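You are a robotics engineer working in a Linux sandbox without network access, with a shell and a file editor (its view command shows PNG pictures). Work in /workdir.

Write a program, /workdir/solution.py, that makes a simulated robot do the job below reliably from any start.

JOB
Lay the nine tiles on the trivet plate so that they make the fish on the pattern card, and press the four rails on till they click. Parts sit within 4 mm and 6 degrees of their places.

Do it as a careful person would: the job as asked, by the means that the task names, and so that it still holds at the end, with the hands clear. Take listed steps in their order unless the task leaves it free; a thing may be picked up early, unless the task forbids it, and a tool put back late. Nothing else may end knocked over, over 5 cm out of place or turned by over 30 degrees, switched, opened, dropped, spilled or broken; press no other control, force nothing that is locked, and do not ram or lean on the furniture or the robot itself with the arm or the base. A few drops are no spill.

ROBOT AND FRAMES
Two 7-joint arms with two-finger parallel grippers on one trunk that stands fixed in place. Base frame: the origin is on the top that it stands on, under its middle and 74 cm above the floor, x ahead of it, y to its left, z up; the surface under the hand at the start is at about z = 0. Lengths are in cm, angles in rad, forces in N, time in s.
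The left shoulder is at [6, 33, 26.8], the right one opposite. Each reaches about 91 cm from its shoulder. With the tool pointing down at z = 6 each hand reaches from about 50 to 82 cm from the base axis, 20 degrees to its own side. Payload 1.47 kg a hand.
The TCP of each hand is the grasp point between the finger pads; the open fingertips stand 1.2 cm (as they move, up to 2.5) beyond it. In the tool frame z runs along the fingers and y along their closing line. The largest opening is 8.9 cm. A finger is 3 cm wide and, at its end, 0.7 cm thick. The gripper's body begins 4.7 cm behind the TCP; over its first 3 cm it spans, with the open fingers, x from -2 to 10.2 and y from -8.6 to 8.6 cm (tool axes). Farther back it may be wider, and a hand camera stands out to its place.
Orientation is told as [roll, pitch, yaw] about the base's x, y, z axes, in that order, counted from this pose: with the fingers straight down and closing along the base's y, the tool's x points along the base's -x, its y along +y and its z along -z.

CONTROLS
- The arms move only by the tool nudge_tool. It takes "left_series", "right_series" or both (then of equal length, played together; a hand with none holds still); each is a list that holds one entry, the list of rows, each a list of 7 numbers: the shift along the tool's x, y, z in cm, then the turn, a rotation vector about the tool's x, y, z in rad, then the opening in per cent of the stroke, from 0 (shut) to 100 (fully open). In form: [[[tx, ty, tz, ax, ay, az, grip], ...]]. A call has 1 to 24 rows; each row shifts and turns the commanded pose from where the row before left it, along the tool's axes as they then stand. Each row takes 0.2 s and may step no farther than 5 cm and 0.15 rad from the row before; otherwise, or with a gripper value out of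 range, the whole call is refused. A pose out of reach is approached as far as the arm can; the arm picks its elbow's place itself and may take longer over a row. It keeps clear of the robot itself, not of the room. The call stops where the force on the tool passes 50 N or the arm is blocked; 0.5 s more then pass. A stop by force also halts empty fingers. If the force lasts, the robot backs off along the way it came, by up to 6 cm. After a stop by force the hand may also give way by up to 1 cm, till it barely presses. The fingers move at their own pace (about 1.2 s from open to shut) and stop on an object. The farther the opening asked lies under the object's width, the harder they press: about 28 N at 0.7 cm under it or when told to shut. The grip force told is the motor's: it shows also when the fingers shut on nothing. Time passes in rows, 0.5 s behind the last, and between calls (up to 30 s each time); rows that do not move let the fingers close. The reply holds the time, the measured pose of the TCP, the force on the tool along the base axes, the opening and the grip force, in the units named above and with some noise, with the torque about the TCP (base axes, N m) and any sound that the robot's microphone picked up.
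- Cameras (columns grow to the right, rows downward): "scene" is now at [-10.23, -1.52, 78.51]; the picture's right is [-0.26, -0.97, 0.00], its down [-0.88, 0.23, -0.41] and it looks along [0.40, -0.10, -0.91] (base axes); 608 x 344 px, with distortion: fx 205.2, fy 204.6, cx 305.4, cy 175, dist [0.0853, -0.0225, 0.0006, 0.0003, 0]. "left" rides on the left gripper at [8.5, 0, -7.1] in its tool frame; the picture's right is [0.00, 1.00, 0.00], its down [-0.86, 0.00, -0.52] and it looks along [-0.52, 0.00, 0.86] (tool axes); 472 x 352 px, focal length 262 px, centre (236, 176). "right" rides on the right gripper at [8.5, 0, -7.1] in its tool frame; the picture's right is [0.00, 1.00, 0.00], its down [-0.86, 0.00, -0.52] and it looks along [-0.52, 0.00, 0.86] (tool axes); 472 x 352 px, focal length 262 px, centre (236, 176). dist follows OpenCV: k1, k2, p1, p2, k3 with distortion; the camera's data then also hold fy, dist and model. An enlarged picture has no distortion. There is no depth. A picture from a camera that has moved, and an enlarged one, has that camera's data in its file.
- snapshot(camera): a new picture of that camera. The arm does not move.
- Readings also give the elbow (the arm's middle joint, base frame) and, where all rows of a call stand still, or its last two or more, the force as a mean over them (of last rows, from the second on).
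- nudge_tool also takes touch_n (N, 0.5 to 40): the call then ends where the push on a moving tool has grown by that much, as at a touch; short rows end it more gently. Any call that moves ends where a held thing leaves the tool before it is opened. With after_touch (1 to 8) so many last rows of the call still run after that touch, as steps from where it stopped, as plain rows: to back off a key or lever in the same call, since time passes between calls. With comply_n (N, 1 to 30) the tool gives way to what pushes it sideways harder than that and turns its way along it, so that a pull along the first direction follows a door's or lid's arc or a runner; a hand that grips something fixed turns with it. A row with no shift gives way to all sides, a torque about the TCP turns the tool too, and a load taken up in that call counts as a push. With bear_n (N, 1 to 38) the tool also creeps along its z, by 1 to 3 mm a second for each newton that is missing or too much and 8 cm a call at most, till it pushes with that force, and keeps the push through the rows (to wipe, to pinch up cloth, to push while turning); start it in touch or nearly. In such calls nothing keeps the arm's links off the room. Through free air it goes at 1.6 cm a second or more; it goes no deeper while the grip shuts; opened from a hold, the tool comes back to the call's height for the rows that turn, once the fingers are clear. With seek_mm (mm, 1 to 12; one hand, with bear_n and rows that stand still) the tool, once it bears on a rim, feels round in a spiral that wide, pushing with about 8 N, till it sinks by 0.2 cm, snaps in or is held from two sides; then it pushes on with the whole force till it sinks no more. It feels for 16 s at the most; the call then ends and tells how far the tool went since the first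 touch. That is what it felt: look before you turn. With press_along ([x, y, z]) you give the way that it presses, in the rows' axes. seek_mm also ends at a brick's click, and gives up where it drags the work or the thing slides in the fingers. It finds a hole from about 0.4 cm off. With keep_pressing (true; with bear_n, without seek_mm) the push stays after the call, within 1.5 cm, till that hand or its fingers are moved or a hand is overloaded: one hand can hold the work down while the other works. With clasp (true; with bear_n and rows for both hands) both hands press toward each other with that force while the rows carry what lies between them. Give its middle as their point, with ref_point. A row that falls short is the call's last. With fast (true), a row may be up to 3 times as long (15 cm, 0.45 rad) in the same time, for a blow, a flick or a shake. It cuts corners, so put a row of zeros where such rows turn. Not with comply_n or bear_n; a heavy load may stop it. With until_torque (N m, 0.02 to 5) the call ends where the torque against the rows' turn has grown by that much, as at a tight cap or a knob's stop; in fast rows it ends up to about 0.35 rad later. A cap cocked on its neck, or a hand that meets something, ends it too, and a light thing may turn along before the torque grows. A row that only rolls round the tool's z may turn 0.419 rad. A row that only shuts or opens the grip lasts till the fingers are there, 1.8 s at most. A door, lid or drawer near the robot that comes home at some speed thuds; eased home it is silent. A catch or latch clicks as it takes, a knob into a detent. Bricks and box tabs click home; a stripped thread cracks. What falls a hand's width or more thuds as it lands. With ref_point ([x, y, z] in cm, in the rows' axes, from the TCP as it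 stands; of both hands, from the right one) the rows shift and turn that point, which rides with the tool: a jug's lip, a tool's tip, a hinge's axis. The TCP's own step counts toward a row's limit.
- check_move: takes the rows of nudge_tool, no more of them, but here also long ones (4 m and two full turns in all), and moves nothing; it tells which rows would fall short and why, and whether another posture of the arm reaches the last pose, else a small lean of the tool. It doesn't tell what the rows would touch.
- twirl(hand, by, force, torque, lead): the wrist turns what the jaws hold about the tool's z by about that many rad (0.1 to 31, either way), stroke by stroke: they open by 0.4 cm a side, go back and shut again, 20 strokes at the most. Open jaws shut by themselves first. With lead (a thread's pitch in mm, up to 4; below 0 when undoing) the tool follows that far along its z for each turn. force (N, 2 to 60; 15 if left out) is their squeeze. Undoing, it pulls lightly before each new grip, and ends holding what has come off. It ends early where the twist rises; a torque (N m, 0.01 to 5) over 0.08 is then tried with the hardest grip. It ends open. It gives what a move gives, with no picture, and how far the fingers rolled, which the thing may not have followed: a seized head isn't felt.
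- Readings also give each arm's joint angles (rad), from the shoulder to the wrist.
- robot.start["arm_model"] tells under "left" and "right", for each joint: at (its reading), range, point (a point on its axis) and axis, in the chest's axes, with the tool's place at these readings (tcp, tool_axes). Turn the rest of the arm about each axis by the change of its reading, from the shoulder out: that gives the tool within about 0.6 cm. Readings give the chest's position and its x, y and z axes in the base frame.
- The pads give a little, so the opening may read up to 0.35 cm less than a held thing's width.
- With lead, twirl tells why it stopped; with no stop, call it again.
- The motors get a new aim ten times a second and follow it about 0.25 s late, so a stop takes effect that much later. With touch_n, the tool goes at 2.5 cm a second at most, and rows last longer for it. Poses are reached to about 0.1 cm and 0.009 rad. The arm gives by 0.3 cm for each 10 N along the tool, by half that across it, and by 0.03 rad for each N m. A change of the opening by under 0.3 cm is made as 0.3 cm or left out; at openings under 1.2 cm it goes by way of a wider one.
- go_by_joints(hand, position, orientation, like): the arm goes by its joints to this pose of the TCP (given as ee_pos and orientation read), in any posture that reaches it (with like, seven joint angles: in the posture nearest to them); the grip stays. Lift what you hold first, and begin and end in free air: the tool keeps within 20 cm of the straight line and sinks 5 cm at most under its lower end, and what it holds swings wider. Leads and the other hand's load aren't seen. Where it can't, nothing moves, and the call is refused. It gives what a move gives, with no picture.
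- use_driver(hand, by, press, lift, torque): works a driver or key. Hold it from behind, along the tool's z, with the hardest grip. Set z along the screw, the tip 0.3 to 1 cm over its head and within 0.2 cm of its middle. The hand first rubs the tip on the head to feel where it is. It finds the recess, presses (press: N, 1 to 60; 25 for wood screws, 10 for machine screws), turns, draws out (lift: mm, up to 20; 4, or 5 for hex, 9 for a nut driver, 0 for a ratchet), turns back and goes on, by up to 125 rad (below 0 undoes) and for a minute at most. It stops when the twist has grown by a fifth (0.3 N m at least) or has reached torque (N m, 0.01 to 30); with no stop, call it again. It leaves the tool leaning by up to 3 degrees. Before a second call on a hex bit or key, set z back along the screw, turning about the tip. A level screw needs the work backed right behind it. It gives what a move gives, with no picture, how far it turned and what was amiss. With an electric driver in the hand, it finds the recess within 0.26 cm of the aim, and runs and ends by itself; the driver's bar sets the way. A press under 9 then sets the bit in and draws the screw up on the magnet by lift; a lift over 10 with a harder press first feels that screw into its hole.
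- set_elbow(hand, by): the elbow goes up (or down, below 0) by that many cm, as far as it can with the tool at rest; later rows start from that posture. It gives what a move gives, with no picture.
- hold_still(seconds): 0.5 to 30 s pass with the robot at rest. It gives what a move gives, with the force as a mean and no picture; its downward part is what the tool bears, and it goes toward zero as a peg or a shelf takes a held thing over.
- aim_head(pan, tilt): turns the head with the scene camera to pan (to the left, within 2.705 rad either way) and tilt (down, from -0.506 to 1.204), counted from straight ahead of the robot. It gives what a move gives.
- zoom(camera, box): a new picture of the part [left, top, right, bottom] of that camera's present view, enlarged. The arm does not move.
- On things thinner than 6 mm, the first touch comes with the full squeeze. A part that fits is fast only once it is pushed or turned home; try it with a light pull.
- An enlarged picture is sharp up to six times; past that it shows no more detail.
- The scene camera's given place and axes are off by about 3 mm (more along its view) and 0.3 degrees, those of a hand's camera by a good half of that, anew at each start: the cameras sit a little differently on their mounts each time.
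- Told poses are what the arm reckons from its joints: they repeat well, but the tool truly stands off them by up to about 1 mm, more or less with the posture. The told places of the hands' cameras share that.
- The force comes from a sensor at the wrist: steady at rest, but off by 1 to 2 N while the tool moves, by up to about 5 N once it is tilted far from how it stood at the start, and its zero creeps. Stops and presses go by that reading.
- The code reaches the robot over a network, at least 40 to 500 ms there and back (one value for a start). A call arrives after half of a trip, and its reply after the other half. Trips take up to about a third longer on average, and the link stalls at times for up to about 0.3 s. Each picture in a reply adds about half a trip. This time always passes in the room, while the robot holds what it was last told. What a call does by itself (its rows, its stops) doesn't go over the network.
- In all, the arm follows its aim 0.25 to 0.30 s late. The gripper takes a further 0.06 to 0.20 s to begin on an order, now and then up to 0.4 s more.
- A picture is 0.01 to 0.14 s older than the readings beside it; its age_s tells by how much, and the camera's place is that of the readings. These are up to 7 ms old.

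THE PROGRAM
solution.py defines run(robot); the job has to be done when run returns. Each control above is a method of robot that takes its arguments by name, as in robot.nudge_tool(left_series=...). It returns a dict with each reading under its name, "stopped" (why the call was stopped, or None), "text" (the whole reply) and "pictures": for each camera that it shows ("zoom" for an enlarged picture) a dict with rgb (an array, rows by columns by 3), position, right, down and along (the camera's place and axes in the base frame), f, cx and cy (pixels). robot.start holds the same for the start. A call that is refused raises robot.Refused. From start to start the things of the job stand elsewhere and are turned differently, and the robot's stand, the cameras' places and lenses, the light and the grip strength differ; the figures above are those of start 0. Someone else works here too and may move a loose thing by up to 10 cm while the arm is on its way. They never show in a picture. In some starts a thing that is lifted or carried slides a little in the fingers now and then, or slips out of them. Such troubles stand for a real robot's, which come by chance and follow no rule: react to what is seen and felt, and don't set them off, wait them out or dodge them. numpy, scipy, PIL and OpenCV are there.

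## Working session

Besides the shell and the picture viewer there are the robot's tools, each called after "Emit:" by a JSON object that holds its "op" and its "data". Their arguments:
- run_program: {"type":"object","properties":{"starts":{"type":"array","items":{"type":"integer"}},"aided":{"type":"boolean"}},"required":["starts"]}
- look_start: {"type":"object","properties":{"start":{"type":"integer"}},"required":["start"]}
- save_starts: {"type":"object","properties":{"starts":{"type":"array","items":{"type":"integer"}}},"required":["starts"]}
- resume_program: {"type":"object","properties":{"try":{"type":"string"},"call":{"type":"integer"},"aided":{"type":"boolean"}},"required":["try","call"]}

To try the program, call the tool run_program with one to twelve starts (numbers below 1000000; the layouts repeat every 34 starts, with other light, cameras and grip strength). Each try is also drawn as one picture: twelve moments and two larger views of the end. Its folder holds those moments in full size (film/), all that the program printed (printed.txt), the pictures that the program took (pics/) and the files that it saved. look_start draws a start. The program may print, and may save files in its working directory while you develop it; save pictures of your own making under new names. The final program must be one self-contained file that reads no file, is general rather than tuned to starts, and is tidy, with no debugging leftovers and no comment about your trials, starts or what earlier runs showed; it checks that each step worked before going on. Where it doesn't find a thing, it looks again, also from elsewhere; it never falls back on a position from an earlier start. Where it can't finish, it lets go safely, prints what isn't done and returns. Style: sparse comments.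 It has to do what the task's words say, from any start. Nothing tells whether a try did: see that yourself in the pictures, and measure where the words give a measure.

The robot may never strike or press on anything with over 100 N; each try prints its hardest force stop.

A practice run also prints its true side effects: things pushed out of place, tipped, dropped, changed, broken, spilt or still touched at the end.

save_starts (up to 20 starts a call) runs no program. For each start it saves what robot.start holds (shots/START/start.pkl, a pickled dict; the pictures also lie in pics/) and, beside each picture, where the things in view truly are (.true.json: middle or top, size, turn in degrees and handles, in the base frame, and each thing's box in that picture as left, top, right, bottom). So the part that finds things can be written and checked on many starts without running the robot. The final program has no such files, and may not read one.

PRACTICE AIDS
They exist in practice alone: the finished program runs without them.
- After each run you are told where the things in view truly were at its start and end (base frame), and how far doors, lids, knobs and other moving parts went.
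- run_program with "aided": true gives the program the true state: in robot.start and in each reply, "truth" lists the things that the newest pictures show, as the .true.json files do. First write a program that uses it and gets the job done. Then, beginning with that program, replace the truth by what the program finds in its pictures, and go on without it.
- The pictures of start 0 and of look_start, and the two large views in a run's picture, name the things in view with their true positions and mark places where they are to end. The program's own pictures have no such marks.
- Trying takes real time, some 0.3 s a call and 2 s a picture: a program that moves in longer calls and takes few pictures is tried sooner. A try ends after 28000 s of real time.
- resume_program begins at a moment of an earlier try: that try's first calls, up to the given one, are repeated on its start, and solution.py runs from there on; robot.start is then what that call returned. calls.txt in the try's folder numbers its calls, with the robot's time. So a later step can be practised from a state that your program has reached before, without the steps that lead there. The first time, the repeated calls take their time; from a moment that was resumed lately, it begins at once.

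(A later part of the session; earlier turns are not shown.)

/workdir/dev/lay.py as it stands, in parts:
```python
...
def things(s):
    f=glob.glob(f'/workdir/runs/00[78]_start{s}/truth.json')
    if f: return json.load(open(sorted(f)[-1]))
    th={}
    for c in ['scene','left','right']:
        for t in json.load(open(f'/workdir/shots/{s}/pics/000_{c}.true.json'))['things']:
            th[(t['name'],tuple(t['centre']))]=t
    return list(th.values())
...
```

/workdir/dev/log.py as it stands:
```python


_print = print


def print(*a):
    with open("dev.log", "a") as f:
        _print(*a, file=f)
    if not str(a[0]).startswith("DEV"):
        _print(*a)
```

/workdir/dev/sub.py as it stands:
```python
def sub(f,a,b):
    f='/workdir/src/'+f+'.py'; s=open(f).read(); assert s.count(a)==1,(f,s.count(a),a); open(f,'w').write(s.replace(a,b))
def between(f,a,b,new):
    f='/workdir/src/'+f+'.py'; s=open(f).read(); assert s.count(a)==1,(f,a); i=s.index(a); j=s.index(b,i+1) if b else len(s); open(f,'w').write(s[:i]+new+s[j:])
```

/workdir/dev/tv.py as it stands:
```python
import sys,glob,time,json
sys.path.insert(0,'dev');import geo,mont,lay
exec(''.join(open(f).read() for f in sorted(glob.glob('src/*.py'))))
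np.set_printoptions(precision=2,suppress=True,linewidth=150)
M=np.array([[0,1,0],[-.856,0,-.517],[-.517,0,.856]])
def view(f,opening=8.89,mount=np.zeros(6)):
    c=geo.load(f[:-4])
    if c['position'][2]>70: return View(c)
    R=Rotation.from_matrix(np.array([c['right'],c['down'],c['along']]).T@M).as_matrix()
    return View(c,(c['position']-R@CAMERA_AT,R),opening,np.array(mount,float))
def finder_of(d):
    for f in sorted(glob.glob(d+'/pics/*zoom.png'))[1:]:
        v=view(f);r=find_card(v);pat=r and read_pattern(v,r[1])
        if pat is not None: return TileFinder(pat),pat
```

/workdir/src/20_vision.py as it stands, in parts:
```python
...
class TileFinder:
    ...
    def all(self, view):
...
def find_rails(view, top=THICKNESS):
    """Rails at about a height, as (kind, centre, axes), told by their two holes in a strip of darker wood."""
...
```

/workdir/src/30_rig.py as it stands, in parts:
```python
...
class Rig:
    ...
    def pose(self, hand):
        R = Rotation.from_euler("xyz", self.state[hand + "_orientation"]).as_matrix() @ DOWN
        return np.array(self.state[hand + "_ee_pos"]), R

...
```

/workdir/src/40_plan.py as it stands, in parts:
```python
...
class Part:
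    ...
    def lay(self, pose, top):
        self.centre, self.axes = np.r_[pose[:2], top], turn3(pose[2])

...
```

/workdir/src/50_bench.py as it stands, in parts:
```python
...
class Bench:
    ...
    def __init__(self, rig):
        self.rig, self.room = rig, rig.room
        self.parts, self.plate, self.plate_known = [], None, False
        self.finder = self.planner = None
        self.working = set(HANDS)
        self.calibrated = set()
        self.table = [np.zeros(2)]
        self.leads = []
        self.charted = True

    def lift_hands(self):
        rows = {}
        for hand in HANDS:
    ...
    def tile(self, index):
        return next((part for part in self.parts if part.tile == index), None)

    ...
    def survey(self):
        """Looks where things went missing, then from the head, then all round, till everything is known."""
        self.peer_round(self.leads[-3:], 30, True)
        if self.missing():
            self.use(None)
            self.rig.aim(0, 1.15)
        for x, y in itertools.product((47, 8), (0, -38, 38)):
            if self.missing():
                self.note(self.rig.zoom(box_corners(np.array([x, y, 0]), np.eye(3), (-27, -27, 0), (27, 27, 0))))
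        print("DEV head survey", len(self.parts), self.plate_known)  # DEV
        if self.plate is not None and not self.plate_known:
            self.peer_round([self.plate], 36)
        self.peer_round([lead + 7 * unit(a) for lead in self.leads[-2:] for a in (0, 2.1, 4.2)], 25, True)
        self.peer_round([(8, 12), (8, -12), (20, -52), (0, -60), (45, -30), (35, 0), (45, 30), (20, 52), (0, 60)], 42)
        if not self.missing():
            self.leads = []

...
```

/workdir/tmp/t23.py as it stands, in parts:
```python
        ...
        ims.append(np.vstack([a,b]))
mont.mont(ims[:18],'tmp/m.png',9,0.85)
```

Emit:
{"op": "run_program", "data": {"starts": [0,1,2,3,4,7,13,15,20,27,29,32]}}

```text
start 0: the program crashed; ended at 303 s after 202 calls; force stops 0; side effects: none; picture: runs/019_start0/film.png
truly, at the start (base frame, cm): trivet plate middle [30.7, -26.0, 1.0], turned 136.0 degrees; sgraffito tile middle [50.3, -41.4, 0.6], turned 135.0 degrees; sgraffito tile middle [-6.6, -6.4, 0.6], turned 109.0 degrees; sgraffito tile middle [6.1, -9.2, 0.6], turned 139.0 degrees; sgraffito tile middle [59.5, -47.5, 0.6], turned 56.0 degrees; sgraffito tile middle [12.9, -19.7, 0.6], turned -97.0 degrees; sgraffito tile middle [49.1, -14.2, 0.6], turned 87.0 degrees; sgraffito tile middle [54.2, -33.3, 0.6], turned 93.0 degrees; sgraffito tile middle [23.0, -8.1, 0.6], turned -120.0 degrees; sgraffito tile middle [37.8, -2.9, 0.6], turned -107.0 degrees; long rail middle [14.5, 19.2, 0.6], turned 3.0 degrees; short rail middle [27.0, 7.9, 0.6], turned 102.0 degrees; long rail middle [63.7, -33.0, 0.6], turned -46.0 degrees; short rail middle [72.9, -22.8, 0.6], turned 140.0 degrees; pattern card middle [60.0, 3.4, 13.3], turned -45.0 degrees
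truly, at the end (base frame, cm): trivet plate middle [30.7, -26.0, 1.0], turned 136.0 degrees; sgraffito tile middle [50.3, -41.4, 0.6], turned 135.0 degrees; sgraffito tile middle [-6.6, -6.4, 0.6], turned 109.0 degrees; sgraffito tile middle [6.1, -9.2, 0.6], turned 139.0 degrees; sgraffito tile middle [59.5, -47.5, 0.6], turned 56.0 degrees; sgraffito tile middle [12.9, -19.7, 0.6], turned -97.0 degrees; sgraffito tile middle [49.1, -14.2, 0.6], turned 87.0 degrees; sgraffito tile middle [54.2, -33.3, 0.6], turned 93.0 degrees; sgraffito tile middle [23.0, -8.1, 0.6], turned -120.0 degrees; sgraffito tile middle [37.8, -2.9, 0.6], turned -107.0 degrees; long rail middle [14.5, 19.2, 0.6], turned 3.0 degrees; short rail middle [27.0, 7.9, 0.6], turned 102.0 degrees; long rail middle [63.7, -33.0, 0.6], turned -46.0 degrees; short rail middle [72.9, -22.8, 0.6], turned 140.0 degrees
Traceback (most recent call last):
  File "solution.py", line 1890, in run
    Job(robot).run()
    ~~~~~~~~~~~~~~^^
  File "solution.py", line 1880, in run
    self.work()
    ~~~~~~~~~^^
  File "solution.py", line 1860, in work
    step(*arguments)
    ~~~~^^^^^^^^^^^^
  File "solution.py", line 1727, in lay_tile
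    cell = self.fetch(part, [cell_of(part)])
  File "solution.py", line 1570, in fetch
    if not self.take(part, plan):
           ~~~~~~~~~^^^^^^^^^^^^
  File "solution.py", line 1595, in take
    print("DEV refind", bench.match, shift.round(2), round(turn, 2), np.degrees(part.axes[2, :2]).round(1))  # DEV
                        ^^^^^^^^^^^
AttributeError: 'Bench' object has no attribute 'match'

start 1: the program crashed; ended at 45 s after 28 calls; force stops 0; side effects: none; picture: runs/019_start1/film.png
truly, at the start (base frame, cm): trivet plate middle [42.3, 13.6, 1.0], turned -133.0 degrees; sgraffito tile middle [20.2, 24.9, 0.6], turned 56.0 degrees; sgraffito tile middle [55.8, 28.2, 0.6], turned -160.0 degrees; sgraffito tile middle [62.2, 54.4, 0.6], turned 97.0 degrees; sgraffito tile middle [13.6, -0.8, 0.6], turned -6.0 degrees; sgraffito tile middle [47.1, 36.4, 0.6], turned 147.0 degrees; sgraffito tile middle [9.8, 21.8, 0.6], turned 1.0 degrees; sgraffito tile middle [32.4, -17.2, 0.6], turned -172.0 degrees; sgraffito tile middle [37.2, 40.6, 0.6], turned 39.0 degrees; sgraffito tile middle [46.7, 49.0, 0.6], turned -40.0 degrees; long rail middle [68.2, 49.9, 0.6], turned -132.0 degrees; short rail middle [72.1, 37.9, 0.6], turned 4.0 degrees; long rail middle [24.9, -5.3, 0.6], turned 53.0 degrees; short rail middle [33.6, -5.4, 0.6], turned -39.0 degrees; pattern card middle [60.4, -2.3, 13.3], turned -137.0 degrees
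truly, at the end (base frame, cm): trivet plate middle [42.3, 13.6, 1.0], turned -133.0 degrees; sgraffito tile middle [20.2, 24.9, 0.6], turned 56.0 degrees; sgraffito tile middle [55.8, 28.2, 0.6], turned -160.0 degrees; sgraffito tile middle [62.2, 54.4, 0.6], turned 97.0 degrees; sgraffito tile middle [13.6, -0.8, 0.6], turned -6.0 degrees; sgraffito tile middle [47.1, 36.4, 0.6], turned 147.0 degrees; sgraffito tile middle [9.8, 21.8, 0.6], turned 1.0 degrees; sgraffito tile middle [32.4, -17.2, 0.6], turned -172.0 degrees; sgraffito tile middle [37.2, 40.6, 0.6], turned 39.0 degrees; sgraffito tile middle [46.7, 49.0, 0.6], turned -40.0 degrees; short rail middle [72.1, 37.9, 0.6], turned 4.0 degrees; long rail middle [24.9, -5.3, 0.6], turned 53.0 degrees; short rail middle [33.6, -5.4, 0.6], turned -39.0 degrees; pattern card middle [60.4, -2.3, 13.3], turned -137.0 degrees
Traceback (most recent call last):
  File "solution.py", line 1890, in run
    Job(robot).run()
    ~~~~~~~~~~~~~~^^
  File "solution.py", line 1880, in run
    self.work()
    ~~~~~~~~~^^
  File "solution.py", line 1860, in work
    step(*arguments)
    ~~~~^^^^^^^^^^^^
  File "solution.py", line 1727, in lay_tile
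    cell = self.fetch(part, [cell_of(part)])
  File "solution.py", line 1570, in fetch
    if not self.take(part, plan):
           ~~~~~~~~~^^^^^^^^^^^^
  File "solution.py", line 1595, in take
    print("DEV refind", bench.match, shift.round(2), round(turn, 2), np.degrees(part.axes[2, :2]).round(1))  # DEV
                        ^^^^^^^^^^^
AttributeError: 'Bench' object has no attribute 'match'

start 2: the program crashed; ended at 58 s after 37 calls; force stops 0; side effects: none; picture: runs/019_start2/film.png
truly, at the start (base frame, cm): trivet plate middle [34.3, -20.4, 1.0], turned 91.0 degrees; sgraffito tile middle [32.8, -39.2, 0.6], turned -143.0 degrees; sgraffito tile middle [36.0, -3.1, 0.6], turned 29.0 degrees; sgraffito tile middle [25.6, -2.4, 0.6], turned 90.0 degrees; sgraffito tile middle [47.3, -37.6, 0.6], turned -109.0 degrees; sgraffito tile middle [47.6, 1.6, 0.6], turned -90.0 degrees; sgraffito tile middle [39.0, -47.1, 0.6], turned -87.0 degrees; sgraffito tile middle [14.7, -15.3, 0.6], turned 91.0 degrees; sgraffito tile middle [27.7, 10.7, 0.6], turned -84.0 degrees; sgraffito tile middle [17.7, 5.6, 0.6], turned -165.0 degrees; long rail middle [41.2, 21.8, 0.6], turned 52.0 degrees; short rail middle [49.8, -12.1, 0.6], turned 1.0 degrees; long rail middle [21.5, -45.1, 0.6], turned 90.0 degrees; short rail middle [57.2, -50.5, 0.6], turned -125.0 degrees; pattern card middle [64.4, -19.3, 13.3], turned -93.0 degrees
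truly, at the end (base frame, cm): trivet plate middle [34.3, -20.4, 1.0], turned 91.0 degrees; sgraffito tile middle [32.8, -39.2, 0.6], turned -143.0 degrees; sgraffito tile middle [36.0, -3.1, 0.6], turned 29.0 degrees; sgraffito tile middle [25.6, -2.4, 0.6], turned 90.0 degrees; sgraffito tile middle [47.3, -37.6, 0.6], turned -109.0 degrees; sgraffito tile middle [47.6, 1.6, 0.6], turned -90.0 degrees; sgraffito tile middle [39.0, -47.1, 0.6], turned -87.0 degrees; sgraffito tile middle [14.7, -15.3, 0.6], turned 91.0 degrees; sgraffito tile middle [27.7, 10.7, 0.6], turned -84.0 degrees; sgraffito tile middle [17.7, 5.6, 0.6], turned -165.0 degrees; long rail middle [41.2, 21.8, 0.6], turned 52.0 degrees; short rail middle [49.8, -12.1, 0.6], turned 1.0 degrees; long rail middle [21.5, -45.1, 0.6], turned 90.0 degrees; short rail middle [57.2, -50.5, 0.6], turned -125.0 degrees; pattern card middle [64.4, -19.3, 13.3], turned -93.0 degrees
Traceback (most recent call last):
  File "solution.py", line 1890, in run
    Job(robot).run()
    ~~~~~~~~~~~~~~^^
  File "solution.py", line 1880, in run
    self.work()
    ~~~~~~~~~^^
  File "solution.py", line 1860, in work
    step(*arguments)
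    ~~~~^^^^^^^^^^^^
  File "solution.py", line 1727, in lay_tile
    cell = self.fetch(part, [cell_of(part)])
  File "solution.py", line 1570, in fetch
    if not self.take(part, plan):
           ~~~~~~~~~^^^^^^^^^^^^
  File "solution.py", line 1595, in take
    print("DEV refind", bench.match, shift.round(2), round(turn, 2), np.degrees(part.axes[2, :2]).round(1))  # DEV
                        ^^^^^^^^^^^
AttributeError: 'Bench' object has no attribute 'match'

start 3: the program crashed; ended at 80 s after 55 calls; force stops 0; side effects: none; picture: runs/019_start3/film.png
truly, at the start (base frame, cm): trivet plate middle [29.8, 26.6, 1.0], turned -92.0 degrees; sgraffito tile middle [22.1, -14.4, 0.6], turned 81.0 degrees; sgraffito tile middle [20.9, 67.4, 0.6], turned 147.0 degrees; sgraffito tile middle [-0.5, 50.7, 0.6], turned -93.0 degrees; sgraffito tile middle [22.5, 0.6, 0.6], turned -69.0 degrees; sgraffito tile middle [19.0, 45.5, 0.6], turned 49.0 degrees; sgraffito tile middle [24.7, 11.1, 0.6], turned 15.0 degrees; sgraffito tile middle [2.5, 12.7, 0.6], turned -31.0 degrees; sgraffito tile middle [29.0, 43.7, 0.6], turned 60.0 degrees; sgraffito tile middle [19.8, 58.2, 0.6], turned 155.0 degrees; long rail middle [47.0, 43.0, 0.6], turned 87.0 degrees; short rail middle [39.1, 46.3, 0.6], turned 28.0 degrees; long rail middle [45.6, -12.6, 0.6], turned -14.0 degrees; short rail middle [42.1, 0.4, 0.6], turned 141.0 degrees; pattern card middle [60.4, 24.8, 13.3], turned -90.0 degrees
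truly, at the end (base frame, cm): trivet plate middle [29.8, 26.6, 1.0], turned -92.0 degrees; sgraffito tile middle [22.1, -14.4, 0.6], turned 81.0 degrees; sgraffito tile middle [20.9, 67.4, 0.6], turned 147.0 degrees; sgraffito tile middle [-0.5, 50.7, 0.6], turned -93.0 degrees; sgraffito tile middle [22.5, 0.6, 0.6], turned -69.0 degrees; sgraffito tile middle [19.0, 45.5, 0.6], turned 49.0 degrees; sgraffito tile middle [24.7, 11.1, 0.6], turned 15.0 degrees; sgraffito tile middle [2.5, 12.7, 0.6], turned -31.0 degrees; sgraffito tile middle [29.0, 43.7, 0.6], turned 60.0 degrees; sgraffito tile middle [19.8, 58.2, 0.6], turned 155.0 degrees; long rail middle [47.0, 43.0, 0.6], turned 87.0 degrees; short rail middle [39.1, 46.3, 0.6], turned 28.0 degrees; long rail middle [45.6, -12.6, 0.6], turned -14.0 degrees; short rail middle [42.1, 0.4, 0.6], turned 141.0 degrees
Traceback (most recent call last):
  File "solution.py", line 1890, in run
    Job(robot).run()
    ~~~~~~~~~~~~~~^^
  File "solution.py", line 1880, in run
    self.work()
    ~~~~~~~~~^^
  File "solution.py", line 1860, in work
    step(*arguments)
    ~~~~^^^^^^^^^^^^
  File "solution.py", line 1727, in lay_tile
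    cell = self.fetch(part, [cell_of(part)])
  File "solution.py", line 1570, in fetch
    if not self.take(part, plan):
           ~~~~~~~~~^^^^^^^^^^^^
  File "solution.py", line 1595, in take
    print("DEV refind", bench.match, shift.round(2), round(turn, 2), np.degrees(part.axes[2, :2]).round(1))  # DEV
                        ^^^^^^^^^^^
AttributeError: 'Bench' object has no attribute 'match'

start 4: the program crashed; ended at 52 s after 30 calls; force stops 0; side effects: none; picture: runs/019_start4/film.png
truly, at the start (base frame, cm): trivet plate middle [33.7, 3.8, 1.0], turned -107.0 degrees; sgraffito tile middle [12.1, -0.5, 0.6], turned -41.0 degrees; sgraffito tile middle [3.4, 19.5, 0.6], turned 147.0 degrees; sgraffito tile middle [22.1, 25.1, 0.6], turned 93.0 degrees; sgraffito tile middle [30.4, -21.2, 0.6], turned -113.0 degrees; sgraffito tile middle [14.1, 17.6, 0.6], turned 43.0 degrees; sgraffito tile middle [19.0, -16.0, 0.6], turned 88.0 degrees; sgraffito tile middle [27.1, -29.7, 0.6], turned 151.0 degrees; sgraffito tile middle [36.5, 24.9, 0.6], turned 163.0 degrees; sgraffito tile middle [23.7, 39.7, 0.6], turned -109.0 degrees; long rail middle [37.3, 46.6, 0.6], turned -42.0 degrees; short rail middle [51.3, 30.7, 0.6], turned 115.0 degrees; long rail middle [36.5, -21.9, 0.6], turned -91.0 degrees; short rail middle [42.5, -25.8, 0.6], turned -172.0 degrees; pattern card middle [61.1, 3.0, 13.3], turned -89.0 degrees
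truly, at the end (base frame, cm): trivet plate middle [33.7, 3.8, 1.0], turned -107.0 degrees; sgraffito tile middle [12.1, -0.5, 0.6], turned -41.0 degrees; sgraffito tile middle [3.4, 19.5, 0.6], turned 147.0 degrees; sgraffito tile middle [22.1, 25.1, 0.6], turned 93.0 degrees; sgraffito tile middle [30.4, -21.2, 0.6], turned -113.0 degrees; sgraffito tile middle [14.1, 17.6, 0.6], turned 43.0 degrees; sgraffito tile middle [19.0, -16.0, 0.6], turned 88.0 degrees; sgraffito tile middle [27.1, -29.7, 0.6], turned 151.0 degrees; sgraffito tile middle [36.5, 24.9, 0.6], turned 163.0 degrees; sgraffito tile middle [23.7, 39.7, 0.6], turned -109.0 degrees; long rail middle [37.3, 46.6, 0.6], turned -42.0 degrees; short rail middle [51.3, 30.7, 0.6], turned 115.0 degrees; long rail middle [36.5, -21.9, 0.6], turned -91.0 degrees; short rail middle [42.5, -25.8, 0.6], turned -172.0 degrees
Traceback (most recent call last):
  File "solution.py", line 1890, in run
    Job(robot).run()
    ~~~~~~~~~~~~~~^^
  File "solution.py", line 1880, in run
    self.work()
    ~~~~~~~~~^^
  File "solution.py", line 1860, in work
    step(*arguments)
    ~~~~^^^^^^^^^^^^
  File "solution.py", line 1727, in lay_tile
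    cell = self.fetch(part, [cell_of(part)])
  File "solution.py", line 1570, in fetch
    if not self.take(part, plan):
           ~~~~~~~~~^^^^^^^^^^^^
  File "solution.py", line 1595, in take
    print("DEV refind", bench.match, shift.round(2), round(turn, 2), np.degrees(part.axes[2, :2]).round(1))  # DEV
                        ^^^^^^^^^^^
AttributeError: 'Bench' object has no attribute 'match'

start 7: the program crashed; ended at 97 s after 53 calls; force stops 0; side effects: none; picture: runs/019_start7/film.png
truly, at the start (base frame, cm): trivet plate middle [34.9, -16.5, 1.0], turned 96.0 degrees; sgraffito tile middle [8.5, 7.8, 0.6], turned -54.0 degrees; sgraffito tile middle [20.1, 7.5, 0.6], turned -65.0 degrees; sgraffito tile middle [10.3, -3.5, 0.6], turned 45.0 degrees; sgraffito tile middle [17.0, -18.5, 0.6], turned -130.0 degrees; sgraffito tile middle [5.4, -23.7, 0.6], turned 180.0 degrees; sgraffito tile middle [39.1, 27.6, 0.6], turned 18.0 degrees; sgraffito tile middle [30.1, 11.3, 0.6], turned 8.0 degrees; long rail middle [35.6, 12.1, 0.6], turned -90.0 degrees; short rail middle [42.5, 7.2, 0.6], turned -170.0 degrees; long rail middle [34.0, -42.1, 0.6], turned 101.0 degrees; short rail middle [50.2, -46.5, 0.6], turned 34.0 degrees; pattern card middle [59.2, -15.9, 13.3], turned -89.0 degrees
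truly, at the end (base frame, cm): trivet plate middle [34.9, -16.5, 1.0], turned 96.0 degrees; sgraffito tile middle [14.2, -46.9, 0.6], turned 92.0 degrees; sgraffito tile middle [8.5, 7.8, 0.6], turned -54.0 degrees; sgraffito tile middle [20.1, 7.5, 0.6], turned -65.0 degrees; sgraffito tile middle [23.0, -40.2, 0.6], turned -101.0 degrees; sgraffito tile middle [10.3, -3.5, 0.6], turned 45.0 degrees; sgraffito tile middle [17.0, -18.5, 0.6], turned -130.0 degrees; sgraffito tile middle [5.4, -23.7, 0.6], turned 180.0 degrees; sgraffito tile middle [39.1, 27.6, 0.6], turned 18.0 degrees; sgraffito tile middle [30.1, 11.3, 0.6], turned 8.0 degrees; long rail middle [35.6, 12.1, 0.6], turned -90.0 degrees; short rail middle [42.5, 7.2, 0.6], turned -170.0 degrees; long rail middle [34.0, -42.1, 0.6], turned 101.0 degrees; short rail middle [50.2, -46.5, 0.6], turned 34.0 degrees
Traceback (most recent call last):
  File "solution.py", line 1890, in run
    Job(robot).run()
    ~~~~~~~~~~~~~~^^
  File "solution.py", line 1880, in run
    self.work()
    ~~~~~~~~~^^
  File "solution.py", line 1860, in work
    step(*arguments)
    ~~~~^^^^^^^^^^^^
  File "solution.py", line 1727, in lay_tile
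    cell = self.fetch(part, [cell_of(part)])
  File "solution.py", line 1570, in fetch
    if not self.take(part, plan):
           ~~~~~~~~~^^^^^^^^^^^^
  File "solution.py", line 1595, in take
    print("DEV refind", bench.match, shift.round(2), round(turn, 2), np.degrees(part.axes[2, :2]).round(1))  # DEV
                        ^^^^^^^^^^^
AttributeError: 'Bench' object has no attribute 'match'

start 13: the program crashed; ended at 39 s after 28 calls; force stops 0; side effects: none; picture: runs/019_start13/film.png
truly, at the start (base frame, cm): trivet plate middle [39.8, -15.9, 1.0], turned -93.0 degrees; sgraffito tile middle [13.9, -19.7, 0.6], turned -136.0 degrees; sgraffito tile middle [36.8, 29.8, 0.6], turned 133.0 degrees; sgraffito tile middle [16.8, 16.0, 0.6], turned 105.0 degrees; sgraffito tile middle [34.1, -41.8, 0.6], turned 104.0 degrees; sgraffito tile middle [16.6, -11.3, 0.6], turned -66.0 degrees; sgraffito tile middle [27.0, -34.4, 0.6], turned -93.0 degrees; sgraffito tile middle [54.2, -45.3, 0.6], turned -7.0 degrees; sgraffito tile middle [33.1, 17.4, 0.6], turned 162.0 degrees; sgraffito tile middle [18.3, 6.0, 0.6], turned -149.0 degrees; long rail middle [40.5, 7.3, 0.6], turned -90.0 degrees; short rail middle [47.2, 17.5, 0.6], turned 161.0 degrees; long rail middle [42.4, -39.6, 0.6], turned -88.0 degrees; short rail middle [48.3, -37.6, 0.6], turned 3.0 degrees; pattern card middle [65.9, -14.9, 13.3], turned -91.0 degrees
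truly, at the end (base frame, cm): trivet plate middle [39.8, -15.9, 1.0], turned -93.0 degrees; sgraffito tile middle [13.9, -19.7, 0.6], turned -136.0 degrees; sgraffito tile middle [36.8, 29.8, 0.6], turned 133.0 degrees; sgraffito tile middle [16.8, 16.0, 0.6], turned 105.0 degrees; sgraffito tile middle [34.1, -41.8, 0.6], turned 104.0 degrees; sgraffito tile middle [16.6, -11.3, 0.6], turned -66.0 degrees; sgraffito tile middle [27.0, -34.4, 0.6], turned -93.0 degrees; sgraffito tile middle [54.2, -45.3, 0.6], turned -7.0 degrees; sgraffito tile middle [33.1, 17.4, 0.6], turned 162.0 degrees; sgraffito tile middle [18.3, 6.0, 0.6], turned -149.0 degrees; long rail middle [40.5, 7.3, 0.6], turned -90.0 degrees; long rail middle [42.4, -39.6, 0.6], turned -88.0 degrees; short rail middle [48.3, -37.6, 0.6], turned 3.0 degrees
Traceback (most recent call last):
  File "solution.py", line 1890, in run
    Job(robot).run()
    ~~~~~~~~~~~~~~^^
  File "solution.py", line 1880, in run
    self.work()
    ~~~~~~~~~^^
  File "solution.py", line 1860, in work
    step(*arguments)
    ~~~~^^^^^^^^^^^^
  File "solution.py", line 1727, in lay_tile
    cell = self.fetch(part, [cell_of(part)])
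  File "solution.py", line 1570, in fetch
    if not self.take(part, plan):
           ~~~~~~~~~^^^^^^^^^^^^
  File "solution.py", line 1595, in take
    print("DEV refind", bench.match, shift.round(2), round(turn, 2), np.degrees(part.axes[2, :2]).round(1))  # DEV
                        ^^^^^^^^^^^
AttributeError: 'Bench' object has no attribute 'match'

start 15: the program crashed; ended at 65 s after 40 calls; force stops 0; side effects: none; picture: runs/019_start15/film.png
truly, at the start (base frame, cm): trivet plate middle [35.8, -27.7, 1.0], turned -97.0 degrees; sgraffito tile middle [54.2, -51.6, 0.6], turned -63.0 degrees; sgraffito tile middle [15.7, -23.4, 0.6], turned -128.0 degrees; sgraffito tile middle [22.3, 18.9, 0.6], turned -116.0 degrees; sgraffito tile middle [48.0, 12.8, 0.6], turned 161.0 degrees; sgraffito tile middle [32.0, -49.2, 0.6], turned -118.0 degrees; sgraffito tile middle [40.6, -48.2, 0.6], turned 53.0 degrees; sgraffito tile middle [31.0, 5.8, 0.6], turned -95.0 degrees; sgraffito tile middle [30.4, -3.6, 0.6], turned 111.0 degrees; long rail middle [37.7, -3.3, 0.6], turned -96.0 degrees; short rail middle [54.0, 5.6, 0.6], turned -81.0 degrees; long rail middle [28.3, -63.1, 0.6], turned 159.0 degrees; short rail middle [47.5, -49.0, 0.6], turned 0.0 degrees; pattern card middle [64.9, -25.0, 13.3], turned -90.0 degrees
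truly, at the end (base frame, cm): trivet plate middle [35.8, -27.7, 1.0], turned -97.0 degrees; sgraffito tile middle [54.2, -51.6, 0.6], turned -63.0 degrees; sgraffito tile middle [15.7, -23.4, 0.6], turned -128.0 degrees; sgraffito tile middle [22.3, 18.9, 0.6], turned -116.0 degrees; sgraffito tile middle [17.1, -40.8, 0.6], turned 139.0 degrees; sgraffito tile middle [48.0, 12.8, 0.6], turned 161.0 degrees; sgraffito tile middle [32.0, -49.2, 0.6], turned -118.0 degrees; sgraffito tile middle [40.6, -48.2, 0.6], turned 53.0 degrees; sgraffito tile middle [31.0, 5.8, 0.6], turned -95.0 degrees; sgraffito tile middle [30.4, -3.6, 0.6], turned 111.0 degrees; long rail middle [37.7, -3.3, 0.6], turned -96.0 degrees; short rail middle [54.0, 5.6, 0.6], turned -81.0 degrees; long rail middle [28.3, -63.1, 0.6], turned 159.0 degrees; short rail middle [47.5, -49.0, 0.6], turned 0.0 degrees; pattern card middle [64.9, -25.0, 13.3], turned -90.0 degrees
Traceback (most recent call last):
  File "solution.py", line 1890, in run
    Job(robot).run()
    ~~~~~~~~~~~~~~^^
  File "solution.py", line 1880, in run
    self.work()
    ~~~~~~~~~^^
  File "solution.py", line 1860, in work
    step(*arguments)
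    ~~~~^^^^^^^^^^^^
  File "solution.py", line 1727, in lay_tile
    cell = self.fetch(part, [cell_of(part)])
  File "solution.py", line 1570, in fetch
    if not self.take(part, plan):
           ~~~~~~~~~^^^^^^^^^^^^
  File "solution.py", line 1595, in take
    print("DEV refind", bench.match, shift.round(2), round(turn, 2), np.degrees(part.axes[2, :2]).round(1))  # DEV
                        ^^^^^^^^^^^
AttributeError: 'Bench' object has no attribute 'match'

start 20: the program crashed; ended at 342 s after 201 calls; force stops 0; side effects: none; picture: runs/019_start20/film.png
truly, at the start (base frame, cm): trivet plate middle [37.2, -18.0, 1.0], turned -49.0 degrees; sgraffito tile middle [30.5, -40.9, 0.6], turned -101.0 degrees; sgraffito tile middle [26.5, -2.1, 0.6], turned 114.0 degrees; sgraffito tile middle [15.1, -5.9, 0.6], turned -119.0 degrees; sgraffito tile middle [75.3, -21.8, 0.6], turned 5.0 degrees; sgraffito tile middle [4.6, -9.8, 0.6], turned 133.0 degrees; sgraffito tile middle [53.1, -54.4, 0.6], turned 9.0 degrees; sgraffito tile middle [50.1, -27.6, 0.6], turned -159.0 degrees; sgraffito tile middle [5.9, 11.1, 0.6], turned 142.0 degrees; sgraffito tile middle [19.0, 9.0, 0.6], turned -6.0 degrees; long rail middle [17.4, -28.2, 0.6], turned -63.0 degrees; short rail middle [35.7, 8.0, 0.6], turned -143.0 degrees; long rail middle [54.2, -43.7, 0.6], turned -33.0 degrees; short rail middle [66.5, -28.7, 0.6], turned 17.0 degrees; pattern card middle [59.9, 5.1, 13.3], turned -44.0 degrees
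truly, at the end (base frame, cm): trivet plate middle [37.2, -18.0, 1.0], turned -49.0 degrees; sgraffito tile middle [30.5, -40.9, 0.6], turned -101.0 degrees; sgraffito tile middle [26.5, -2.1, 0.6], turned 114.0 degrees; sgraffito tile middle [15.1, -5.9, 0.6], turned -119.0 degrees; sgraffito tile middle [75.3, -21.8, 0.6], turned 5.0 degrees; sgraffito tile middle [4.6, -9.8, 0.6], turned 133.0 degrees; sgraffito tile middle [53.1, -54.4, 0.6], turned 9.0 degrees; sgraffito tile middle [50.1, -27.6, 0.6], turned -159.0 degrees; sgraffito tile middle [5.9, 11.1, 0.6], turned 142.0 degrees; sgraffito tile middle [19.0, 9.0, 0.6], turned -6.0 degrees; long rail middle [17.4, -28.2, 0.6], turned -63.0 degrees; short rail middle [35.7, 8.0, 0.6], turned -143.0 degrees; long rail middle [54.2, -43.7, 0.6], turned -33.0 degrees; short rail middle [66.5, -28.7, 0.6], turned 17.0 degrees
Traceback (most recent call last):
  File "solution.py", line 1890, in run
    Job(robot).run()
    ~~~~~~~~~~~~~~^^
  File "solution.py", line 1880, in run
    self.work()
    ~~~~~~~~~^^
  File "solution.py", line 1860, in work
    step(*arguments)
    ~~~~^^^^^^^^^^^^
  File "solution.py", line 1727, in lay_tile
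    cell = self.fetch(part, [cell_of(part)])
  File "solution.py", line 1570, in fetch
    if not self.take(part, plan):
           ~~~~~~~~~^^^^^^^^^^^^
  File "solution.py", line 1595, in take
    print("DEV refind", bench.match, shift.round(2), round(turn, 2), np.degrees(part.axes[2, :2]).round(1))  # DEV
                        ^^^^^^^^^^^
AttributeError: 'Bench' object has no attribute 'match'

start 27: the program crashed; ended at 64 s after 41 calls; force stops 0; side effects: none; picture: runs/019_start27/film.png
truly, at the start (base frame, cm): trivet plate middle [30.9, -16.1, 1.0], turned -110.0 degrees; sgraffito tile middle [27.2, 3.2, 0.6], turned -75.0 degrees; sgraffito tile middle [48.0, 13.4, 0.6], turned -69.0 degrees; sgraffito tile middle [27.3, -52.3, 0.6], turned -35.0 degrees; sgraffito tile middle [15.5, 1.9, 0.6], turned 84.0 degrees; sgraffito tile middle [8.6, -6.4, 0.6], turned 163.0 degrees; sgraffito tile middle [29.8, 12.8, 0.6], turned 106.0 degrees; sgraffito tile middle [12.7, 12.2, 0.6], turned 63.0 degrees; long rail middle [24.2, 23.5, 0.6], turned -2.0 degrees; short rail middle [40.0, 3.2, 0.6], turned -71.0 degrees; long rail middle [35.3, -41.7, 0.6], turned -95.0 degrees; short rail middle [43.0, -44.1, 0.6], turned 0.0 degrees; pattern card middle [60.5, -14.4, 13.3], turned -88.0 degrees
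truly, at the end (base frame, cm): trivet plate middle [30.9, -16.1, 1.0], turned -110.0 degrees; sgraffito tile middle [23.2, -44.1, 0.6], turned -81.0 degrees; sgraffito tile middle [27.2, 3.2, 0.6], turned -75.0 degrees; sgraffito tile middle [48.0, 13.4, 0.6], turned -69.0 degrees; sgraffito tile middle [27.3, -52.3, 0.6], turned -35.0 degrees; sgraffito tile middle [15.5, 1.9, 0.6], turned 84.0 degrees; sgraffito tile middle [8.6, -6.4, 0.6], turned 163.0 degrees; sgraffito tile middle [5.8, -45.3, 0.6], turned -80.0 degrees; sgraffito tile middle [29.8, 12.8, 0.6], turned 106.0 degrees; sgraffito tile middle [12.7, 12.2, 0.6], turned 63.0 degrees; long rail middle [24.2, 23.5, 0.6], turned -2.0 degrees; short rail middle [40.0, 3.2, 0.6], turned -71.0 degrees; long rail middle [35.3, -41.7, 0.6], turned -95.0 degrees; short rail middle [43.0, -44.1, 0.6], turned 0.0 degrees
Traceback (most recent call last):
  File "solution.py", line 1890, in run
    Job(robot).run()
    ~~~~~~~~~~~~~~^^
  File "solution.py", line 1880, in run
    self.work()
    ~~~~~~~~~^^
  File "solution.py", line 1860, in work
    step(*arguments)
    ~~~~^^^^^^^^^^^^
  File "solution.py", line 1727, in lay_tile
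    cell = self.fetch(part, [cell_of(part)])
  File "solution.py", line 1570, in fetch
    if not self.take(part, plan):
           ~~~~~~~~~^^^^^^^^^^^^
  File "solution.py", line 1595, in take
    print("DEV refind", bench.match, shift.round(2), round(turn, 2), np.degrees(part.axes[2, :2]).round(1))  # DEV
                        ^^^^^^^^^^^
AttributeError: 'Bench' object has no attribute 'match'

start 29: the program crashed; ended at 59 s after 41 calls; force stops 0; side effects: none; picture: runs/019_start29/film.png
truly, at the start (base frame, cm): trivet plate middle [39.7, -15.3, 1.0], turned 5.0 degrees; sgraffito tile middle [17.8, -45.8, 0.6], turned -3.0 degrees; sgraffito tile middle [53.9, 2.1, 0.6], turned 80.0 degrees; sgraffito tile middle [39.5, 5.8, 0.6], turned -70.0 degrees; sgraffito tile middle [35.6, -52.0, 0.6], turned -68.0 degrees; sgraffito tile middle [12.7, -14.0, 0.6], turned 143.0 degrees; sgraffito tile middle [12.6, -23.7, 0.6], turned -95.0 degrees; sgraffito tile middle [26.9, -37.9, 0.6], turned 82.0 degrees; sgraffito tile middle [36.2, 15.1, 0.6], turned 113.0 degrees; sgraffito tile middle [13.0, 20.3, 0.6], turned -133.0 degrees; long rail middle [21.5, 4.2, 0.6], turned 16.0 degrees; short rail middle [51.7, 16.2, 0.6], turned -26.0 degrees; long rail middle [42.6, -52.7, 0.6], turned -93.0 degrees; short rail middle [48.5, -38.2, 0.6], turned 4.0 degrees; pattern card middle [62.6, -26.7, 13.3], turned -89.0 degrees
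truly, at the end (base frame, cm): trivet plate middle [39.7, -15.3, 1.0], turned 5.0 degrees; sgraffito tile middle [17.8, -45.8, 0.6], turned -3.0 degrees; sgraffito tile middle [53.9, 2.1, 0.6], turned 80.0 degrees; sgraffito tile middle [39.5, 5.8, 0.6], turned -70.0 degrees; sgraffito tile middle [35.6, -52.0, 0.6], turned -68.0 degrees; sgraffito tile middle [12.7, -14.0, 0.6], turned 143.0 degrees; sgraffito tile middle [12.6, -23.7, 0.6], turned -95.0 degrees; sgraffito tile middle [26.9, -37.9, 0.6], turned 82.0 degrees; sgraffito tile middle [36.2, 15.1, 0.6], turned 113.0 degrees; sgraffito tile middle [13.0, 20.3, 0.6], turned -133.0 degrees; long rail middle [21.5, 4.2, 0.6], turned 16.0 degrees; short rail middle [51.7, 16.2, 0.6], turned -26.0 degrees; long rail middle [42.6, -52.7, 0.6], turned -93.0 degrees; short rail middle [48.5, -38.2, 0.6], turned 4.0 degrees
Traceback (most recent call last):
  File "solution.py", line 1890, in run
    Job(robot).run()
    ~~~~~~~~~~~~~~^^
  File "solution.py", line 1880, in run
    self.work()
    ~~~~~~~~~^^
  File "solution.py", line 1860, in work
    step(*arguments)
    ~~~~^^^^^^^^^^^^
  File "solution.py", line 1727, in lay_tile
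    cell = self.fetch(part, [cell_of(part)])
  File "solution.py", line 1570, in fetch
    if not self.take(part, plan):
           ~~~~~~~~~^^^^^^^^^^^^
  File "solution.py", line 1595, in take
    print("DEV refind", bench.match, shift.round(2), round(turn, 2), np.degrees(part.axes[2, :2]).round(1))  # DEV
                        ^^^^^^^^^^^
AttributeError: 'Bench' object has no attribute 'match'

start 32: the program crashed; ended at 76 s after 43 calls; force stops 0; side effects: none; picture: runs/019_start32/film.png
truly, at the start (base frame, cm): trivet plate middle [23.7, -26.0, 1.0], turned 88.0 degrees; sgraffito tile middle [11.5, -46.0, 0.6], turned 46.0 degrees; sgraffito tile middle [31.2, 0.3, 0.6], turned 13.0 degrees; sgraffito tile middle [21.4, 18.8, 0.6], turned 98.0 degrees; sgraffito tile middle [41.5, -30.9, 0.6], turned -171.0 degrees; sgraffito tile middle [27.3, -10.4, 0.6], turned 156.0 degrees; sgraffito tile middle [23.4, -53.0, 0.6], turned 79.0 degrees; sgraffito tile middle [23.0, -42.1, 0.6], turned 112.0 degrees; sgraffito tile middle [16.6, 4.9, 0.6], turned -153.0 degrees; sgraffito tile middle [47.1, 18.1, 0.6], turned -150.0 degrees; long rail middle [37.2, 1.9, 0.6], turned -92.0 degrees; short rail middle [51.2, 5.3, 0.6], turned 133.0 degrees; long rail middle [38.8, -53.4, 0.6], turned 69.0 degrees; short rail middle [51.9, -53.9, 0.6], turned 126.0 degrees; pattern card middle [64.0, -24.6, 13.3], turned -85.0 degrees
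truly, at the end (base frame, cm): trivet plate middle [23.7, -26.0, 1.0], turned 88.0 degrees; sgraffito tile middle [11.5, -46.0, 0.6], turned 46.0 degrees; sgraffito tile middle [31.2, 0.3, 0.6], turned 13.0 degrees; sgraffito tile middle [21.4, 18.8, 0.6], turned 98.0 degrees; sgraffito tile middle [41.5, -30.9, 0.6], turned -171.0 degrees; sgraffito tile middle [27.3, -10.4, 0.6], turned 156.0 degrees; sgraffito tile middle [23.4, -53.0, 0.6], turned 79.0 degrees; sgraffito tile middle [23.0, -42.1, 0.6], turned 112.0 degrees; sgraffito tile middle [16.6, 4.9, 0.6], turned -153.0 degrees; sgraffito tile middle [47.1, 18.1, 0.6], turned -150.0 degrees; long rail middle [37.2, 1.9, 0.6], turned -92.0 degrees; short rail middle [51.2, 5.3, 0.6], turned 133.0 degrees; long rail middle [38.8, -53.4, 0.6], turned 69.0 degrees; short rail middle [51.9, -53.9, 0.6], turned 126.0 degrees; pattern card middle [64.0, -24.6, 13.3], turned -85.0 degrees
Traceback (most recent call last):
  File "solution.py", line 1890, in run
    Job(robot).run()
    ~~~~~~~~~~~~~~^^
  File "solution.py", line 1880, in run
    self.work()
    ~~~~~~~~~^^
  File "solution.py", line 1860, in work
    step(*arguments)
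    ~~~~^^^^^^^^^^^^
  File "solution.py", line 1727, in lay_tile
    cell = self.fetch(part, [cell_of(part)])
  File "solution.py", line 1570, in fetch
    if not self.take(part, plan):
           ~~~~~~~~~^^^^^^^^^^^^
  File "solution.py", line 1595, in take
    print("DEV refind", bench.match, shift.round(2), round(turn, 2), np.degrees(part.axes[2, :2]).round(1))  # DEV
                        ^^^^^^^^^^^
AttributeError: 'Bench' object has no attribute 'match'
```

```bash
cd /workdir && python - <<'E'
exec(open('/workdir/dev/sub.py').read())
sub('50_bench','''        self.charted = True

    def lift''','''        self.charted = True
        self.match = 0  # DEV

    def lift''')
sub('50_bench','''        print("DEV head survey", len(self.parts), self.plate_known)  # DEV''','''        print("DEV head survey", len(self.parts), self.plate_known, "lacks", [i + 1 for i in range(9) if not self.tile(i)], [p.rail for p in self.parts if p.rail is not None])  # DEV''')
E
cat >> dev/log.py <<'E'


_run = run


def run(robot):
    import traceback
    try:
        _run(robot)
    except Exception as e:
        print("DEV", traceback.format_exc())
        _print("CRASH", repr(e))
E
for s in 0 1 2 3 4 7 13 15 20 27 29 32; do echo "== $s"; grep -v mount runs/019_start$s/dev.log | uniq -c | cut -c1-130; done
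```

```text
== 0
      6 DEV head survey 12 True
      1 DEV plan tile 5 [ 13.5 -20.    1.2] ('left', 0.7, 3.7, 0) t 269.2
== 1
      1 DEV head survey 13 True
      1 DEV plan tile 5 [46.4 35.5  1.2] ('left', 0.4, 7.4, 0) t 18.5
== 2
      1 DEV head survey 12 True
      1 DEV plan tile 5 [47.6  1.8  1.2] ('right', 0.8, 5.7, 0) t 38.9
== 3
      1 DEV head survey 9 True
      1 DEV plan tile 5 [19.1 45.9  1.2] None t 56.4
      1 DEV STAGING [30.  -9.   0.9] left 3.6 5.0 0.5 [1.1 0.  1.8]
== 4
      1 DEV head survey 13 True
      1 DEV plan tile 5 [14.2 17.7  1.2] ('right', 0.6, 4.3, 0) t 20.9
== 7
      1 DEV head survey 12 True
      1 DEV plan tile 5 [16.1 -5.1  1.2] ('right', 0.5, 3.6, 0) t 37.4
      1 DEV SETBACK tile 5 is not where it was seen 55.9
      1 DEV found tile 5 [10.3 -3.4  1.2] [0. 0.] 
      1 DEV head survey 13 True
      1 DEV plan tile 5 [10.3 -3.4  1.2] None t 64.1
      1 DEV STAGING [27.   0.   0.8] left 5.2 1.8 0.5 [-0.  -1.1  1.8]
== 13
      1 DEV head survey 13 True
      1 DEV plan tile 5 [ 16.7 -11.3   1.2] ('left', 0.3, 4.9, 0) t 16.6
== 15
      1 DEV head survey 11 True
      1 DEV plan tile 5 [48.9 12.6  1.2] ('left', 0.7, 7.4, 0) t 36.6
== 20
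      6 DEV head survey 12 True
      1 DEV plan tile 5 [  3.9 -10.3   1.2] None t 313.0
      1 DEV STAGING [ 39.  -36.    5.5] left 3.5 3.4 0.5 [-1.1  0.   1.8]
== 27
      1 DEV head survey 11 True
      1 DEV plan tile 5 [15.1  2.   1.2] ('left', 5.6, 1.1, 0) t 36.2
      1 DEV STAGING [21.  12.   1.5] left 1.2 4.2 0.25 [-0.  -0.6  1.7]
== 29
      1 DEV head survey 12 True
      1 DEV plan tile 5 [ 12.6 -13.9   1.2] ('left', 0.8, 4.8, 0) t 35.3
== 32
      1 DEV head survey 11 True
      1 DEV plan tile 5 [ 27.3 -10.7   1.2] ('left', 0.5, 7.4, 0) t 42.3
      1 DEV REFUSED left [ 1.25  0.47 -0.02  1.57  0.01  1.09  2.76] [ 1.29  0.53 -0.    1.49 -0.    1.12 -1.88] [ 23. -26.  17.]
```

```bash
cd /workdir && cat > dev/replay.py <<'E'
exec(open('dev/tv.py').read())
d=sys.argv[1];s=int(d.split('start')[1])%34;lim=int(sys.argv[2])
F,pat=finder_of(d)
th=lay.things(s);tiles=[lay.pose(t) for t in th if 'tile' in t['name']];rails=[lay.pose(t) for t in th if 'rail' in t['name']]
print(len(tiles),len(rails))
seen=set();rs=set()
for f in sorted(glob.glob(d+'/pics/*.png'))[3:lim]:
    if 'scene' in f: continue
    v=view(f);o=''
    for i,c,a,m in F.all(v):
        e=min(np.linalg.norm(c[:2]-t[:2]) for t in tiles);seen.add(i+1)
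        o+=f' T{i+1}'+(f'!{c.round(1)}{m:.2f}' if e>1.5 else '')
    for k,c,a in find_rails(v):
        e=[np.linalg.norm(c[:2]-t[:2]) for t in rails];rs.add(int(np.argmin(e)));o+=f' R{np.argmin(e)}'+('!' if min(e)>1.5 else '')
    print(f.split('/')[-1],v.position.round(0),o)
print('tiles',sorted(seen),'rails',rs)
E
python dev/replay.py runs/019_start7 24; python dev/replay.py runs/019_start20 26; python dev/replay.py runs/019_start0 26
```

```text
9 4
004_zoom.png [-8. -0. 81.]  T8 R1 R0 R3
010_zoom.png [-8. -1. 81.] 
013_zoom.png [-10.  -0.  79.]  T9 T8 R0 R1
014_zoom.png [-10.  -0.  79.]  T4 R2 R3
015_zoom.png [-10.  -0.  79.]  T3 T9 T8 R0 R1
016_zoom.png [-10.  -0.  79.]  T4 T7 T6 T3 T2 T9
017_zoom.png [-10.  -0.  79.]  T4 T7 T6
018_zoom.png [-10.  -0.  79.]  T5![16.1 -5.1  1.2]0.89 T2 T3 T9
023_right.png [ 8. 12. 42.]  T5 T2 T3 T9 T8 R0 R1
025_right.png [ 8. -7. 42.]  T7 T6 T5 T3 T2 T9 R1
029_right.png [ 21. -54.  42.]  T1 T4 R3
032_right.png [ 38. -28.  24.]  T6 T9 R1 R0
034_right.png [ 48. -15.  24.]  T7 T6 T3
037_right.png [36. -5. 24.]  T6 R2 R3
039_right.png [ 25. -17.  24.] 
043_right.png [24. -1. 16.]  T6
047_right.png [16. -5. 30.]  T7 T5 T3 T2 T9
054_left.png [ 38. -28.  24.]  T6 T9 R1 R0
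tiles [1, 2, 3, 4, 5, 6, 7, 8, 9] rails {0, 1, 2, 3}
9 4
004_zoom.png [-8. -0. 81.]  T7 T4![ 73.9 -22.5   1.2]0.98 R2 R3
011_zoom.png [-8.  1. 81.]  T4
014_zoom.png [-10.  -0.  79.]  T7 T2 R1 R3
015_zoom.png [-10.  -0.  79.]  T6 T1 T7 R2 R3
016_zoom.png [-10.  -0.  79.]  R1
017_zoom.png [-10.  -0.  79.]  T1 T5 T3 T2 T9 T8 R0
018_zoom.png [-10.  -0.  79.]  T1 T5 T3 T2 R0
020_zoom.png [-10.  -0.  79.]  T2 T9 T8
024_right.png [ 8. 12. 42.]  T5 T3 T9 T8 R1
027_right.png [ 8. -7. 42.]  T3 T5 T2 T9 T8 R0 R1
031_right.png [ 21. -54.  42.]  T6 T1 R2
036_right.png [  0. -60.  42.] 
041_right.png [ 45. -30.  42.]  T6 T1 T7 R2 R3
043_right.png [35.  0. 42.]  T7 T3 T2 T9 T8 R1
046_right.png [41. 23. 42.]  T9
052_zoom.png [-10.  -0.  79.]  T7 T2 R1 R3
053_zoom.png [-10.  -0.  79.]  T6 T1 T7 R2 R3
054_zoom.png [-10.  -0.  79.]  R1
055_zoom.png [-10.  -0.  79.]  T1 T5 T3 T2 T9 T8 R0
tiles [1, 2, 3, 4, 5, 6, 7, 8, 9] rails {0, 1, 2, 3}
9 4
004_zoom.png [-8.  0. 81.]  T4 T1 T7 T6 T9 R2 R3
011_zoom.png [-8.  1. 81.]  T6 R3
014_zoom.png [-10.  -0.  79.]  T7 T6 T8 T9 R1 R2
015_zoom.png [-10.  -0.  79.]  T4![ 60.9 -48.2   1.2]0.99 T1 T7 T6 T8 R2
016_zoom.png [-10.  -0.  79.]  R1
017_zoom.png [-10.  -0.  79.]  T5 T3 T8 T2 R0 R1
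018_zoom.png [-10.  -0.  79.]  T5 T3 T8 T2
020_zoom.png [-10.  -0.  79.]  R0 R1
024_right.png [ 8. 12. 42.]  T9 R1 R0
026_right.png [ 8. -7. 42.]  T5 T3 T8 T2 T9 R1
030_right.png [ 21. -54.  42.]  T1
035_right.png [ -0. -60.  42.] 
040_right.png [ 45. -30.  42.]  T4 T1 T7 T6 T9 R2
042_right.png [35.  0. 42.]  T6 T8 T9 R0 R1
045_right.png [41. 23. 42.]  T9
051_zoom.png [-10.  -0.  79.]  T7 T6 T8 T9 R1 R2
052_zoom.png [-10.  -0.  79.]  T4![ 60.9 -48.2   1.2]0.99 T1 T7 T6 T8 R2
053_zoom.png [-10.  -0.  79.]  R1
054_zoom.png [-10.  -0.  79.]  T5 T3 T8 T2 R0 R1
tiles [1, 2, 3, 4, 5, 6, 7, 8, 9] rails {0, 1, 2, 3}
```

```bash
cd /workdir && cat > tmp/t25.py <<'E'
exec(open('dev/tv.py').read())
im=np.full((700,520,3),255,np.uint8)
P=lambda p:(int(100+4*p[0]),int(350-4*p[1]))
for s in range(34):
    for t in lay.things(s):
        if 'tile' in t['name'] or 'rail' in t['name']:
            p=lay.pose(t);cv2.circle(im,P(p),3,(255,0,0) if 'tile' in t['name'] else (0,0,255),-1)
for y in (33,-33): cv2.circle(im,P((6,y)),28,(0,0,0),1)
cv2.circle(im,P((0,0)),20,(0,0,0),1)
for x in range(-20,101,20): cv2.line(im,P((x,-90)),P((x,90)),(200,200,200));cv2.putText(im,str(x),P((x,-85)),0,.4,(0,0,0))
for y in range(-80,81,20): cv2.line(im,P((-25,y)),P((105,y)),(200,200,200));cv2.putText(im,str(y),P((-25,y)),0,.4,(0,0,0))
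cv2.imwrite('tmp/m.png',im)
E
python tmp/t25.py
```

```text
(no output)
```

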